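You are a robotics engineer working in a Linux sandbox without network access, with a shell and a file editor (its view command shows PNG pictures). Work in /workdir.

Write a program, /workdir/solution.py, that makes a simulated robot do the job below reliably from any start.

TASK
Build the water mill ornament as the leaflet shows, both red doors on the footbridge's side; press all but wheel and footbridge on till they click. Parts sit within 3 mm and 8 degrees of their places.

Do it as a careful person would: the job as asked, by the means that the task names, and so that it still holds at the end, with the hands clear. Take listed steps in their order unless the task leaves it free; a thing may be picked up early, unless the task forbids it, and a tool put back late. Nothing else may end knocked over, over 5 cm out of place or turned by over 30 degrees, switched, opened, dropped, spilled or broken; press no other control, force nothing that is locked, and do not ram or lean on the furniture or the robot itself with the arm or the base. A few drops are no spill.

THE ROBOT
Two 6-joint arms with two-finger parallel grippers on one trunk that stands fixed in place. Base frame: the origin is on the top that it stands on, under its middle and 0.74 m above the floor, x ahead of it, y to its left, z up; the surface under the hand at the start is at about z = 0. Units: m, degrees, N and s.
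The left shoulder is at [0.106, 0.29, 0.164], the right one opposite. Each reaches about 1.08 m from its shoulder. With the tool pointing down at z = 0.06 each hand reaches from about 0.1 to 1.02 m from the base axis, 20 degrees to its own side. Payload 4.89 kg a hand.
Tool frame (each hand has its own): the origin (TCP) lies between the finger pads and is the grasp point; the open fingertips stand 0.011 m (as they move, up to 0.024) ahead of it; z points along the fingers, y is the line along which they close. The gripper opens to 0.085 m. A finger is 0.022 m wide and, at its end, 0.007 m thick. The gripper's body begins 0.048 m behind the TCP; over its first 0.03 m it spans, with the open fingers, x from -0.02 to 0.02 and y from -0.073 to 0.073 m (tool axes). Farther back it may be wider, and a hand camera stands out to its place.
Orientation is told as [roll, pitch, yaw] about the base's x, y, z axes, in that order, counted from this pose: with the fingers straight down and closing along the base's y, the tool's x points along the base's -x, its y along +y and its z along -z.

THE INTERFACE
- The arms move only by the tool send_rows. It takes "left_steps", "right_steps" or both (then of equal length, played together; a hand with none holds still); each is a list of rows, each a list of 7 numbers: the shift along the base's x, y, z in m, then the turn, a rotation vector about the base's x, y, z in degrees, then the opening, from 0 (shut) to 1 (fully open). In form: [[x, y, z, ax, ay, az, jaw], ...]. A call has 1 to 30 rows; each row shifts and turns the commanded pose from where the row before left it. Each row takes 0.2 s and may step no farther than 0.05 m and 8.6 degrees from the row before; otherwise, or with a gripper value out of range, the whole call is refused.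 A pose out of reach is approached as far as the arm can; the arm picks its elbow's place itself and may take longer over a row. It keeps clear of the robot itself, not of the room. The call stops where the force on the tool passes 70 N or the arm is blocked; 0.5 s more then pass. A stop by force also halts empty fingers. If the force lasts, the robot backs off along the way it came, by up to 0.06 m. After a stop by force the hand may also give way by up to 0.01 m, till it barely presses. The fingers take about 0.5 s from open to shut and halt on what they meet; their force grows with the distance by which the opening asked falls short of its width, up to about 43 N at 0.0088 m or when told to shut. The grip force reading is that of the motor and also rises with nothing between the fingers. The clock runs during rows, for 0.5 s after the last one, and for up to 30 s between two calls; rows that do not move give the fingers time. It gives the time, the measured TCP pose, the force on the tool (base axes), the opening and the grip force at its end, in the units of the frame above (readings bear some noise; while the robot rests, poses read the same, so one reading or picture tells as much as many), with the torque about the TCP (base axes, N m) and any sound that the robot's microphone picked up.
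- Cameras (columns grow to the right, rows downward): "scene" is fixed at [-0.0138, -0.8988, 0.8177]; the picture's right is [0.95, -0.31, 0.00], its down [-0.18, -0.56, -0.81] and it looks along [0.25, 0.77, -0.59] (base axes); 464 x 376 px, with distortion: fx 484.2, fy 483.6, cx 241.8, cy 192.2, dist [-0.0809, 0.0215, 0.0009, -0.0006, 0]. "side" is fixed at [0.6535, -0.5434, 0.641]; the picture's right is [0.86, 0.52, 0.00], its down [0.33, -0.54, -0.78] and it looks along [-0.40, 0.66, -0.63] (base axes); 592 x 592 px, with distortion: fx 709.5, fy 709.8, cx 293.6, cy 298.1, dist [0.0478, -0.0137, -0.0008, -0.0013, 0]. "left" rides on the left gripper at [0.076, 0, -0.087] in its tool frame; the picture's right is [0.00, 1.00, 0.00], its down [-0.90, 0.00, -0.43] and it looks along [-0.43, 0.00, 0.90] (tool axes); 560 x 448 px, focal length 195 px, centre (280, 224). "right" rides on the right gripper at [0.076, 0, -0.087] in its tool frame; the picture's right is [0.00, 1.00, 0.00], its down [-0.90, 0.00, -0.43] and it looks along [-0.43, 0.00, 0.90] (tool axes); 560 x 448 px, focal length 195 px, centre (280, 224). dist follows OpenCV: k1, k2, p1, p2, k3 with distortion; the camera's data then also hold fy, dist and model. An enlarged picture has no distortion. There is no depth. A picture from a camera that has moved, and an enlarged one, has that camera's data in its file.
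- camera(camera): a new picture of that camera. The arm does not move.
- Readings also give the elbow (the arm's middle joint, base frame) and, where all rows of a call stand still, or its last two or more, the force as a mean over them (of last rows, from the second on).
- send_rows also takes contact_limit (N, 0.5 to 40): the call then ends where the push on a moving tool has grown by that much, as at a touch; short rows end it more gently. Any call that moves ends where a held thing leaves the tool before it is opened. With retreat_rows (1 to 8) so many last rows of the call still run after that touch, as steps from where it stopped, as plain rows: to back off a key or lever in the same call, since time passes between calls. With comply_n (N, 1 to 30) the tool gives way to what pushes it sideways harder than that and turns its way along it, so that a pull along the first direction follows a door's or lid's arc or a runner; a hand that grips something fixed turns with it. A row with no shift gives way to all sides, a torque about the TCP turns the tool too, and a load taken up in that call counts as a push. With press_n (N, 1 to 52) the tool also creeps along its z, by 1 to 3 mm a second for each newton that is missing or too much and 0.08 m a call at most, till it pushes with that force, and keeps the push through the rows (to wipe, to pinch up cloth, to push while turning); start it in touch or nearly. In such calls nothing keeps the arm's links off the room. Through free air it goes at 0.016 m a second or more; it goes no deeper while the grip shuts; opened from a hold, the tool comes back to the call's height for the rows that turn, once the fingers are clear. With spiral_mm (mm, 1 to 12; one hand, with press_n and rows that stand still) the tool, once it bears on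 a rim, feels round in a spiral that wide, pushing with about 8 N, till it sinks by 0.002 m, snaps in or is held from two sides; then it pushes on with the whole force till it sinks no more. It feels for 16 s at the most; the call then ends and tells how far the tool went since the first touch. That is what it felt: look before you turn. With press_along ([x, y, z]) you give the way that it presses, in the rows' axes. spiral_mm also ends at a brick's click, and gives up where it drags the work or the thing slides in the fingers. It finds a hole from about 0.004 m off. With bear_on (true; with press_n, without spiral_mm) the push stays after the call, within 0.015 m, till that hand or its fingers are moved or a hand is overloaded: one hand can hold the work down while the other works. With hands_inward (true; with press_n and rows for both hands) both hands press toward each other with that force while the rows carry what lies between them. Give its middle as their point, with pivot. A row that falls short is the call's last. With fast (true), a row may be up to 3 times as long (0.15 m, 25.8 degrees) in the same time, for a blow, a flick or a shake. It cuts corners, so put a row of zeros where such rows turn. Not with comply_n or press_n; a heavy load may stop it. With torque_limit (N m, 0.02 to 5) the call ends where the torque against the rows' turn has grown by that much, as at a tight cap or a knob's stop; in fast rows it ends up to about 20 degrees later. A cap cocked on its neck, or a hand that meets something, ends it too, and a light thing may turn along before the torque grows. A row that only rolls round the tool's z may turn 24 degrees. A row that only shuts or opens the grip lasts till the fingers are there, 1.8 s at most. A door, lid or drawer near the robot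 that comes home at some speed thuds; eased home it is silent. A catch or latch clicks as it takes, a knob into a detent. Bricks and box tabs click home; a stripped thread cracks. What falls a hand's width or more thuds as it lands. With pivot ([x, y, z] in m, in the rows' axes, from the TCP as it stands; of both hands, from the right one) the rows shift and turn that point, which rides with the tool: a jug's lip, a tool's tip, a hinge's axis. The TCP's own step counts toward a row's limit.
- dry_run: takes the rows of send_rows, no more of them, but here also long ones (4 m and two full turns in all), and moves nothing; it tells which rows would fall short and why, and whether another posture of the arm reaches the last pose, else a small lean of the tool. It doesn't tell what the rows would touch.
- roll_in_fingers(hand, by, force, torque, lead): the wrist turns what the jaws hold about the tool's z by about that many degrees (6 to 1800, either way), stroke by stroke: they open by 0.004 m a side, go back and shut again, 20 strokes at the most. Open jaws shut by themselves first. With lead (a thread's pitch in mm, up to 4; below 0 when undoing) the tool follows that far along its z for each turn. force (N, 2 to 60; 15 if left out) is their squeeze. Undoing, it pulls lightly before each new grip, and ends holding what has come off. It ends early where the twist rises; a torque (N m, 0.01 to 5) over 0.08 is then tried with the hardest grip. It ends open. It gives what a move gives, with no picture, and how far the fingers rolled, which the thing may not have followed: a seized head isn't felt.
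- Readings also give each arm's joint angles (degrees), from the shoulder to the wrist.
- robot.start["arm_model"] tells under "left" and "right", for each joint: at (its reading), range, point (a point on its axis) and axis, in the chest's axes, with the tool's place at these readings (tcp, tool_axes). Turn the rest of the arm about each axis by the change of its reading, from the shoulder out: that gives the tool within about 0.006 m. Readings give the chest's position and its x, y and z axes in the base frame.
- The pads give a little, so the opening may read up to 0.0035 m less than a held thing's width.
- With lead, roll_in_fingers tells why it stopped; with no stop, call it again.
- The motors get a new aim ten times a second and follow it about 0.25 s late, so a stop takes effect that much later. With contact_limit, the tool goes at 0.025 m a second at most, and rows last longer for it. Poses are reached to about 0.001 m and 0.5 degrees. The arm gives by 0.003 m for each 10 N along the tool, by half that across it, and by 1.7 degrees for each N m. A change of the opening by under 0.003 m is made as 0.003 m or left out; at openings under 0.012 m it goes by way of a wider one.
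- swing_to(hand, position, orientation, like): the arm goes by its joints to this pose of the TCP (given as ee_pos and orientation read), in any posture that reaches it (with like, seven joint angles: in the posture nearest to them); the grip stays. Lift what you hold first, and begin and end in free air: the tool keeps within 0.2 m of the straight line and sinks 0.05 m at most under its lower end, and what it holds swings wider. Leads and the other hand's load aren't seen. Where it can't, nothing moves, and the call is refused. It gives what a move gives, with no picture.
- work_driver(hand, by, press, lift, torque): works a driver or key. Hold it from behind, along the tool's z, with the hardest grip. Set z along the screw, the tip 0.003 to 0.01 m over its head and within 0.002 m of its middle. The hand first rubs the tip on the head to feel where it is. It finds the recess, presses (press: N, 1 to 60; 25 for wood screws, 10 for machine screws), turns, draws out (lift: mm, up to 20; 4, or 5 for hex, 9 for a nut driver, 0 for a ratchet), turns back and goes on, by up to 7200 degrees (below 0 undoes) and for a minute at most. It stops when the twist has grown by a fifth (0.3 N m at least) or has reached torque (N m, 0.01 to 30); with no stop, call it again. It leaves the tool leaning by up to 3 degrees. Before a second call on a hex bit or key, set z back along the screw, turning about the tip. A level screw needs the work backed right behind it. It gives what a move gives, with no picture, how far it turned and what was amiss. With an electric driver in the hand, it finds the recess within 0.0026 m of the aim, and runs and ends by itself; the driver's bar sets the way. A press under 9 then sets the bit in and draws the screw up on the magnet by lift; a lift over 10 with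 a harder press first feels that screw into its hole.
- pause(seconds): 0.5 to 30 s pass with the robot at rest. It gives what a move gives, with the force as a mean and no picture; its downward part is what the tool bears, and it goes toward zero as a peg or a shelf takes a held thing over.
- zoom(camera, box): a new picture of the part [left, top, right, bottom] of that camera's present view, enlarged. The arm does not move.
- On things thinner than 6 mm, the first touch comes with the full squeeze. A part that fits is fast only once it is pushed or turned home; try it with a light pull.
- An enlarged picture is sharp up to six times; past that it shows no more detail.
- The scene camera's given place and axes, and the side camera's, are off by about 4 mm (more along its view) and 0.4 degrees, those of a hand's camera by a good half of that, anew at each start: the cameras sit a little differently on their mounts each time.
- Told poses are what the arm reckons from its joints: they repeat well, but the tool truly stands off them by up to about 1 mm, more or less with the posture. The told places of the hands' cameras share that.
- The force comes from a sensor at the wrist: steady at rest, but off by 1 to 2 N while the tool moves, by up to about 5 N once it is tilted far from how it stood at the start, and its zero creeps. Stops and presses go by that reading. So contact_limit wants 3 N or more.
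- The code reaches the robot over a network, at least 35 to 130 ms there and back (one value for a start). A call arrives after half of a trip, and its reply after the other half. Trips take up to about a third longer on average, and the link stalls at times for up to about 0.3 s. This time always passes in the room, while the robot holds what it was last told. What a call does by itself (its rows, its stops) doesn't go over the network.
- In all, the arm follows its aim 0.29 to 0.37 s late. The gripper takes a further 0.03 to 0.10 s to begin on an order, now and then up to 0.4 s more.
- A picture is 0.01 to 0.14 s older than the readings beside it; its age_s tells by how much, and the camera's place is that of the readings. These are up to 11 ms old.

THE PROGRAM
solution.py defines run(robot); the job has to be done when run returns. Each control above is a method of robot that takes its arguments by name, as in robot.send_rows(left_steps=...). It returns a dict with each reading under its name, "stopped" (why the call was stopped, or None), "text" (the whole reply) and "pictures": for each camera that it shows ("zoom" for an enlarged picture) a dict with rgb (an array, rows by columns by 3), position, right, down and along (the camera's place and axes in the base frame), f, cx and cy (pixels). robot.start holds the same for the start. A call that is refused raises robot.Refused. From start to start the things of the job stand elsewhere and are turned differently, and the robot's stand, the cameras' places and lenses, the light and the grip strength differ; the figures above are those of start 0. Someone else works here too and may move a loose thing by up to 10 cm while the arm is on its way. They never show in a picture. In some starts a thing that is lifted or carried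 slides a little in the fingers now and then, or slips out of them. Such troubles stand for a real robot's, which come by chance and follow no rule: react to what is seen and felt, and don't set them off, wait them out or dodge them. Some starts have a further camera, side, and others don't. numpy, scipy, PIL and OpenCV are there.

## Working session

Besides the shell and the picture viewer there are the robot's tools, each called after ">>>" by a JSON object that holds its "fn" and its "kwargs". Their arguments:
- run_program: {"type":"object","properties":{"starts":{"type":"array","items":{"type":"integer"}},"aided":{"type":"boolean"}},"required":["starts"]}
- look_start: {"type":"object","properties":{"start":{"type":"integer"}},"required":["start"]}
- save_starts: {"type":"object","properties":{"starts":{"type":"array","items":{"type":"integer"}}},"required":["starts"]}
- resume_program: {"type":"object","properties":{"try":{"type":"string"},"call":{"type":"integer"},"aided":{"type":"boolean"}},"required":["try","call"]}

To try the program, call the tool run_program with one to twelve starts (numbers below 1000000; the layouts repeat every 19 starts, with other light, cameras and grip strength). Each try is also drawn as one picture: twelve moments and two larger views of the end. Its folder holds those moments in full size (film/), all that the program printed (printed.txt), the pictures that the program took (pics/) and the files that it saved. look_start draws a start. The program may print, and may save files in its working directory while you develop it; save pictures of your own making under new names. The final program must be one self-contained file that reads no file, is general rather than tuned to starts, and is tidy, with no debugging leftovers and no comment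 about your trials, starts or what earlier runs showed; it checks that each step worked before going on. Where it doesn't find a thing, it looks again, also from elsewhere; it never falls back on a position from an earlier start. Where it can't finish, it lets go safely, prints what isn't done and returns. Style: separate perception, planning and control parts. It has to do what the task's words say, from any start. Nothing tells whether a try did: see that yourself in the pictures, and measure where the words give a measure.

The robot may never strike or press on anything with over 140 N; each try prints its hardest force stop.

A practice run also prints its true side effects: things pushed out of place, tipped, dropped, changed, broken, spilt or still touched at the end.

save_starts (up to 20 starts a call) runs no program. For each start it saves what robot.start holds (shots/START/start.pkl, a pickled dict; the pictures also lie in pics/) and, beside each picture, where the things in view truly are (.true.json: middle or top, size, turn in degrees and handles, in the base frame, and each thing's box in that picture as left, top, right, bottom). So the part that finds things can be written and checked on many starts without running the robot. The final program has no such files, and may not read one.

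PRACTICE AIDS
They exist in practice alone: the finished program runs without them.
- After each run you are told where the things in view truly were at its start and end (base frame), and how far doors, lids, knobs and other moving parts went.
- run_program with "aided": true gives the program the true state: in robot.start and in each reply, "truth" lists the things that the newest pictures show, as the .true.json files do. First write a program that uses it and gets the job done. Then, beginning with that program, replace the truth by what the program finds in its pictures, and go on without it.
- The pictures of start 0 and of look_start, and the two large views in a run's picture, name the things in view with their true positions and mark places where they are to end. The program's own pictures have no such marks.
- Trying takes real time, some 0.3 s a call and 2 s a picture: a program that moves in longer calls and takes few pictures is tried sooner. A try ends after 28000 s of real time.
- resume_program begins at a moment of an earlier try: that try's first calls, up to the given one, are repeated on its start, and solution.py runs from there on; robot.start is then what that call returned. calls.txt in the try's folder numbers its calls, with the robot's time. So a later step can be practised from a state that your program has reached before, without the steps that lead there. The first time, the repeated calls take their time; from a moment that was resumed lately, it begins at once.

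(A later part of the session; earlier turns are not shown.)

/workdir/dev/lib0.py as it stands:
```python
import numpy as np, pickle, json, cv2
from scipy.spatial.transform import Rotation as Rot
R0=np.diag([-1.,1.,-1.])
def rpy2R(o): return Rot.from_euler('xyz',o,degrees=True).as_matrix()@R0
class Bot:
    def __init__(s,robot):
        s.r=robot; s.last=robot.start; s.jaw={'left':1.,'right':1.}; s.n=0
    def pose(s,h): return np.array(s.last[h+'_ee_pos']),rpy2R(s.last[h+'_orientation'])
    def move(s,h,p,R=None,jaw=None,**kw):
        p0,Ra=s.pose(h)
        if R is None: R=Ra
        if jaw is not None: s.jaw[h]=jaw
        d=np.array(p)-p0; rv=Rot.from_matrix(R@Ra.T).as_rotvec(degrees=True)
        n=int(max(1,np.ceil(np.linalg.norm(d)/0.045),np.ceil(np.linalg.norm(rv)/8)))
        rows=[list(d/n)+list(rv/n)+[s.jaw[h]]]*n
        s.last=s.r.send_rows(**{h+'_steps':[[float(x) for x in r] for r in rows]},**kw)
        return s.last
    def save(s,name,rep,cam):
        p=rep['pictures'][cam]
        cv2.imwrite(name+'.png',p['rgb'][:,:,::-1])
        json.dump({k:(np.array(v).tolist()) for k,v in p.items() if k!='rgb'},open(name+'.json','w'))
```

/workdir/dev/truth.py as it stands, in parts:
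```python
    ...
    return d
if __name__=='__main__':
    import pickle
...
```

>>> {"fn": "run_program", "kwargs": {"starts": [4], "aided": true}}

```text
start 4: the program ran to its end; ended at 3 s after 9 calls; force stops 0; side effects: none; picture: runs/002_start4/film.png
truly, at the start (base frame, m): ornament rock base middle [0.265, 0.017, 0.038], turned -159.0 degrees; mill wheel middle [0.287, -0.207, 0.047], turned -92.0 degrees; footbridge middle [0.503, -0.017, 0.019], turned -89.0 degrees; air stone middle [0.477, 0.128, 0.016], turned 156.0 degrees; stone mill storey middle [0.32, 0.235, 0.032], turned -103.0 degrees; timbered mill storey middle [0.408, 0.186, 0.029], turned -80.0 degrees; mill roof middle [0.489, 0.192, 0.03], turned 96.0 degrees; chimney pot middle [0.473, -0.142, 0.016], turned 112.0 degrees; green plastic plant middle [0.353, -0.212, 0.015], turned 27.0 degrees; red plastic plant middle [0.457, -0.223, 0.015], turned -173.0 degrees; water mill leaflet middle [0.635, 0.0, 0.133], turned -90.0 degrees; orange towel middle [0.439, 0.469, 0.022], its own corners [[0.529, 0.48, 0.003], [0.446, 0.569, 0.003], [0.355, 0.58, 0.022], [0.358, 0.341, 0.005]], 30% lying open; blue project board middle [0.364, -0.01, 0.005], turned -92.0 degrees; wooden wheel rest middle [0.287, -0.207, 0.031], turned -92.0 degrees
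truly, at the end (base frame, m): ornament rock base middle [0.265, 0.017, 0.038], turned -159.0 degrees; mill wheel middle [0.287, -0.207, 0.047], turned -92.0 degrees; footbridge middle [0.503, -0.017, 0.019], turned -89.0 degrees; air stone middle [0.477, 0.128, 0.016], turned 156.0 degrees; stone mill storey middle [0.32, 0.235, 0.032], turned -103.0 degrees; timbered mill storey middle [0.408, 0.186, 0.029], turned -80.0 degrees; mill roof middle [0.489, 0.192, 0.03], turned 96.0 degrees; chimney pot middle [0.473, -0.142, 0.016], turned 112.0 degrees; green plastic plant middle [0.353, -0.212, 0.015], turned 27.0 degrees; red plastic plant middle [0.457, -0.223, 0.015], turned -173.0 degrees; water mill leaflet middle [0.635, 0.0, 0.133], turned -90.0 degrees; blue project board middle [0.364, -0.01, 0.005], turned -92.0 degrees; orange towel middle [0.439, 0.469, 0.022], its own corners [[0.529, 0.48, 0.003], [0.446, 0.569, 0.003], [0.355, 0.58, 0.022], [0.358, 0.341, 0.005]], 30% lying open; wooden wheel rest middle [0.287, -0.207, 0.031], turned -92.0 degrees
0.0, 0.009]}, {'name': 'wooden wheel rest', 'centre': [0.287, -0.207, 0.031], 'size': [0.06, 0.056, 0.044], 'yaw': -92.0, 'tilt': 0, 'foot_top_z': [0.009, 0.053]}]
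t: 1.2
left_ee_pos: [0.4494, 0.3999, 0.3602]
left_orientation: [-0.2, -0.1, 0.0]
left_contact_force: [0.0, -0.1, -0.1]
left_torque: [0.02, -0.02, 0.0]
left_opening: 0.0852
left_finger_force: 0.1
left_joint angles: [-17.3, -17.1, 0.0, 102.5, 85.4, 89.8, -17.3]
left_elbow: [-0.057, 0.3761, 0.5699]
right_ee_pos: [0.5444, -0.1354, 0.2756]
right_orientation: [0.0, 0.0, 0.0]
right_contact_force: [0.2, 0.0, -0.1]
right_torque: [0.0, 0.03, 0.01]
right_opening: 0.0852
right_finger_force: 0.1
right_joint angles: [16.6, 8.0, 0.0, 91.8, 99.9, 90.0, 16.6]
right_elbow: [0.1151, -0.396, 0.5851]
left joints allow a turn about the tool's z of: [150.0, -190.0]
chest position: [-0.0001, -0.0001, 0.164]
chest axes: [[1.0, 0.0, 0.0], [0.0, 1.0, 0.0], [0.0, 0.0, 1.0]] dict_keys(['stopped', 'text', 't', 'left_ee_pos', 'left_orientation', 'left_contact_force', 'left_torque', 'left_opening', 'left_finger_force', 'left_joint angles', 'left_elbow', 'right_ee_pos', 'right_orientation', 'right_contact_force', 'right_torque', 'right_opening', 'right_finger_force', 'right_joint angles', 'right_elbow', "left joints allow a turn about the tool's z of", 'chest position', 'chest axes', 'truth', 'pictures']) dict_keys([])
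t: 2.7
left_ee_pos: [0.4494, 0.3996, 0.3601]
left_orientation: [0.0, 0.0, 0.0]
left_contact_force: [0.4, 0.2, -0.1]
left_torque: [-0.03, 0.05, -0.01]
left_opening: 0.0852
left_finger_force: 0.0
left_joint angles: [-17.1, -17.0, 0.0, 102.4, 85.4, 90.0, -17.1]
left_elbow: [-0.057, 0.3771, 0.5701]
right_ee_pos: [0.4394, 0.0003, 0.2995]
right_orientation: [-0.3, -25.2, -0.1]
right_contact_force: [2.2, -0.1, 0.5]
right_torque: [-0.01, 0.31, 0.01]
right_opening: 0.0852
right_finger_force: 0.0
right_joint angles: [41.3, 1.9, 0.0, 103.4, 124.4, 106.6, 38.7]
right_elbow: [0.066, -0.4059, 0.589]
right joints allow a turn about the tool's z of: [130.0, -210.0]
chest position: [-0.0001, -0.0001, 0.164]
chest axes: [[1.0, 0.0, 0.0], [0.0, 1.0, 0.0], [0.0, 0.0, 1.0]]
taken
1.87 times; it has an f, cx and cy of its own (448, 560, 3)
3.73 times; it has an f, cx and cy of its own (448, 560, 3)
3.73 times; it has an f, cx and cy of its own (448, 560, 3)
3.73 times; it has an f, cx and cy of its own (448, 560, 3)
3.73 times; it has an f, cx and cy of its own (448, 560, 3)
2.05 times; it has an f, cx and cy of its own (592, 592, 3)
```

```bash
cd /workdir; ls -R runs/002_start4 | head -50; cat runs/002_start4/calls.txt
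```

```text
runs/002_start4:
calls.txt
film
film.png
leaf_0.json
leaf_0.png
leaf_1.json
leaf_1.png
leaf_2.json
leaf_2.png
leaf_3.json
leaf_3.png
leaf_4.json
leaf_4.png
leaf_all.json
leaf_all.png
leaf_side.json
leaf_side.png
pics
printed.txt
solution.py

runs/002_start4/film:
00_0s.png
01_0s.png
02_0s.png
03_0s.png
04_0s.png
05_0s.png
06_3s.png
07_3s.png
08_3s.png
09_3s.png
10_3s.png
11_3s.png

runs/002_start4/pics:
000_left.json
000_left.png
000_right.json
000_right.png
000_scene.json
000_scene.png
000_side.json
000_side.png
003_right.json
003_right.png
004_zoom.json
004_zoom.png
005_zoom.json
1 1.2 s send_rows
2 2.7 s send_rows
3 2.8 s camera
4 2.9 s zoom
5 3.0 s zoom
6 3.1 s zoom
7 3.2 s zoom
8 3.4 s zoom
9 3.5 s zoom
```

View /workdir/runs/002_start4/leaf_all.png

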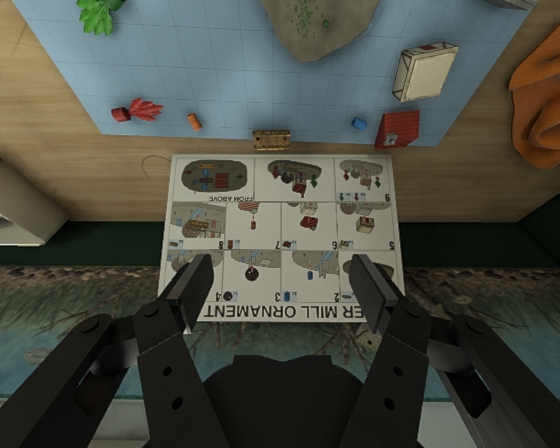

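View /workdir/runs/002_start4/leaf_side.png

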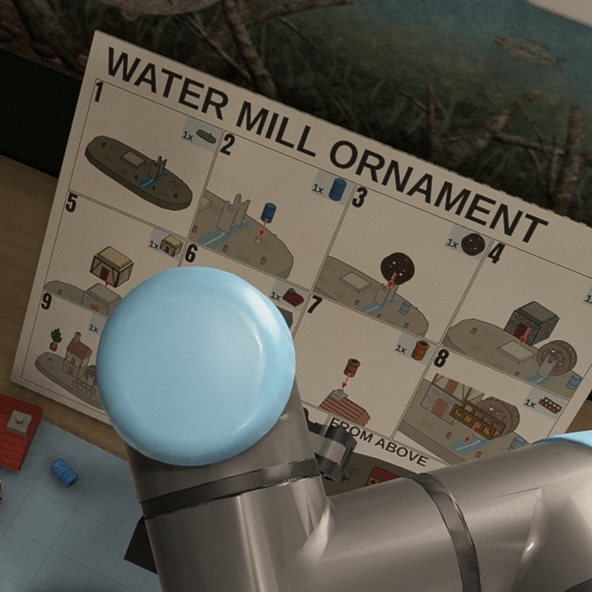

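```bash
cd /workdir; cat >> dev/lib0.py <<'E'
def project(p,X):
    d=np.array(X)-np.array(p['position']); x=d@p['right']/(d@p['along']); y=d@p['down']/(d@p['along'])
    if 'dist' in p:
        k1,k2,p1,p2,k3=p['dist']; r2=x*x+y*y; g=1+k1*r2+k2*r2*r2
        x,y=x*g+2*p1*x*y+p2*(r2+2*x*x),y*g+p1*(r2+2*y*y)+2*p2*x*y
    return np.array([p['cx']+p['f']*x,p['cy']+p.get('fy',p['f'])*y])
CAMP=np.array([0.076,0,-0.087])
def handcam(b,h):
    p,R=b.pose(h)
    return dict(position=p+R@CAMP,right=R@[0,1,0],down=R@[-0.903,0,-0.43],along=R@[-0.43,0,0.903],f=194.7,cx=280,cy=224)
def zoom_at(b,h,X,size,name):
    c=handcam(b,h); u=project(c,X); dist=(np.array(X)-c['position'])@c['along']
    w=max(size/dist*194.7,40)
    box=[u[0]-w*.625,u[1]-w/2,u[0]+w*.625,u[1]+w/2]
    r=b.r.zoom(camera=h,box=[float(x) for x in box]); b.save(name,r,'zoom'); print(name,r['text'],box)
E
cat dev/lib0.py > solution.py; cat >> solution.py <<'E'
def run(robot):
    b=Bot(robot)
    T={t['name']:t for t in robot.start['truth']}
    r=b.move('left',[0.45,0.45,0.36])
    r=b.move('right',[0.40,-0.42,0.32])
    r=robot.camera(camera='side'); b.save('side',r,'side')
    for i in range(4):
      for j in range(3):
        c=np.array([335,62])+i*np.array([65,23])+j*np.array([-15,55])
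        r=robot.zoom(camera='side',box=[int(c[0]-49),int(c[1]-49),int(c[0]+49),int(c[1]+49)]); b.save(f'L{j}{i}',r,'zoom')
    for n in ['ornament rock base','mill wheel','footbridge','air stone','stone mill storey','timbered mill storey','mill roof','chimney pot','green plastic plant']:
        c=np.array(T[n]['centre'])
        b.move('right',[c[0]+(0.03 if c[0]<0.45 else -0.02),c[1],0.14 if c[0]<0.45 else 0.16])
        robot.pause(seconds=0.5)
        zoom_at(b,'right',c,0.26 if 'base' in n else 0.09,n.replace(' ','_'))
E
```

```text
(no output)
```

>>> {"fn": "run_program", "kwargs": {"starts": [4], "aided": true}}

```text
start 4: the program ran to its end; ended at 32 s after 42 calls; force stops 0; side effects: none; picture: runs/003_start4/film.png
truly, at the start (base frame, m): ornament rock base middle [0.265, 0.017, 0.038], turned -159.0 degrees; mill wheel middle [0.287, -0.207, 0.047], turned -92.0 degrees; footbridge middle [0.503, -0.017, 0.019], turned -89.0 degrees; air stone middle [0.477, 0.128, 0.016], turned 156.0 degrees; stone mill storey middle [0.32, 0.235, 0.032], turned -103.0 degrees; timbered mill storey middle [0.408, 0.186, 0.029], turned -80.0 degrees; mill roof middle [0.489, 0.192, 0.03], turned 96.0 degrees; chimney pot middle [0.473, -0.142, 0.016], turned 112.0 degrees; green plastic plant middle [0.353, -0.212, 0.015], turned 27.0 degrees; red plastic plant middle [0.457, -0.223, 0.015], turned -173.0 degrees; water mill leaflet middle [0.635, 0.0, 0.133], turned -90.0 degrees; orange towel middle [0.439, 0.469, 0.022], its own corners [[0.529, 0.48, 0.003], [0.446, 0.569, 0.003], [0.355, 0.58, 0.022], [0.358, 0.341, 0.005]], 30% lying open; blue project board middle [0.364, -0.01, 0.005], turned -92.0 degrees; wooden wheel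 rest middle [0.287, -0.207, 0.031], turned -92.0 degrees
truly, at the end (base frame, m): ornament rock base middle [0.265, 0.017, 0.038], turned -159.0 degrees; mill wheel middle [0.287, -0.207, 0.047], turned -92.0 degrees; footbridge middle [0.503, -0.017, 0.019], turned -89.0 degrees; air stone middle [0.477, 0.128, 0.016], turned 156.0 degrees; stone mill storey middle [0.32, 0.235, 0.032], turned -103.0 degrees; timbered mill storey middle [0.408, 0.186, 0.029], turned -80.0 degrees; mill roof middle [0.489, 0.192, 0.03], turned 96.0 degrees; chimney pot middle [0.473, -0.142, 0.016], turned 112.0 degrees; green plastic plant middle [0.353, -0.212, 0.015], turned 27.0 degrees; red plastic plant middle [0.457, -0.223, 0.015], turned -173.0 degrees; wooden wheel rest middle [0.287, -0.207, 0.031], turned -92.0 degrees; blue project board middle [0.364, -0.01, 0.005], turned -92.0 degrees; water mill leaflet middle [0.635, 0.0, 0.133], turned -90.0 degrees; orange towel middle [0.439, 0.469, 0.022], its own corners [[0.529, 0.48, 0.003], [0.446, 0.569, 0.003], [0.355, 0.58, 0.022], [0.358, 0.341, 0.005]], 30% lying open
ornament_rock_base 1.69 times; it has an f, cx and cy of its own [np.float64(115.16475687997237), np.float64(50.7688764317443), np.float64(446.78877914044654), np.float64(316.0680942401236)]
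mill_wheel 4.65 times; it has an f, cx and cy of its own [np.float64(219.2489846143018), np.float64(137.30859778486263), np.float64(339.71267140786915), np.float64(233.67954721971648)]
footbridge 6.31 times; it has an f, cx and cy of its own [np.float64(235.43363843627827), np.float64(179.66048084234478), np.float64(324.23534042822183), np.float64(250.7018424358996)]
air_stone 6.41 times; it has an f, cx and cy of its own [np.float64(236.4827888677659), np.float64(179.3889055814228), np.float64(323.90919218908255), np.float64(249.3300282384761)]
stone_mill_storey 5.01 times; it has an f, cx and cy of its own [np.float64(224.94613775111893), np.float64(137.1010121347132), np.float64(336.62048219113893), np.float64(226.44048768672917)]
timbered_mill_storey 5.08 times; it has an f, cx and cy of its own [np.float64(224.60868677464788), np.float64(137.22327843826662), np.float64(334.81530540499733), np.float64(225.38857334254618)]
mill_roof 6.06 times; it has an f, cx and cy of its own [np.float64(234.05021621666646), np.float64(181.78143828388875), np.float64(326.44254285875803), np.float64(255.69529959756198)]
chimney_pot 6.38 times; it has an f, cx and cy of its own [np.float64(235.46539173518045), np.float64(179.17245380476032), np.float64(323.2842139757322), np.float64(249.42751159720171)]
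green_plastic_plant 5.40 times; it has an f, cx and cy of its own [np.float64(227.48580427138754), np.float64(136.2473671658709), np.float64(331.18937796446323), np.float64(219.21022612033147)]
```

```bash
cd /workdir; cat > dev/tile.py <<'E'
import cv2,numpy as np,sys
def tile(files,out,cols=3,scale=1.0,label=False):
    ims=[cv2.imread(f) if isinstance(f,str) else f for f in files]
    h=max(i.shape[0] for i in ims); w=max(i.shape[1] for i in ims)
    o=[]
    for k,i in enumerate(ims):
        z=np.zeros((h,w,3),np.uint8); z[:i.shape[0],:i.shape[1]]=i
        if label and isinstance(files[k],str): cv2.putText(z,files[k].split('/')[-1][:-4],(4,18),0,0.6,(0,255,255),2)
        o.append(z)
    while len(o)%cols: o.append(np.zeros((h,w,3),np.uint8))
    im=np.vstack([np.hstack(o[k:k+cols]) for k in range(0,len(o),cols)])
    if scale!=1: im=cv2.resize(im,None,fx=scale,fy=scale,interpolation=cv2.INTER_AREA if scale<1 else cv2.INTER_CUBIC)
    cv2.imwrite(out,im)
if __name__=='__main__':
    tile(sys.argv[4:],sys.argv[1],int(sys.argv[2]),float(sys.argv[3]),True)
E
cd runs/003_start4; python3 ../../dev/tile.py ../../view/a.png 3 1 L00.png L01.png L02.png L03.png L10.png L11.png;  python3 ../../dev/tile.py ../../view/b.png 3 1 L12.png L13.png L20.png L21.png L22.png L23.png; python3 ../../dev/tile.py ../../view/c.png 3 1 orn*.png mill*.png foot*.png air*.png stone*.png timb*.png chim*.png green*.png
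```

```text
(no output)
```

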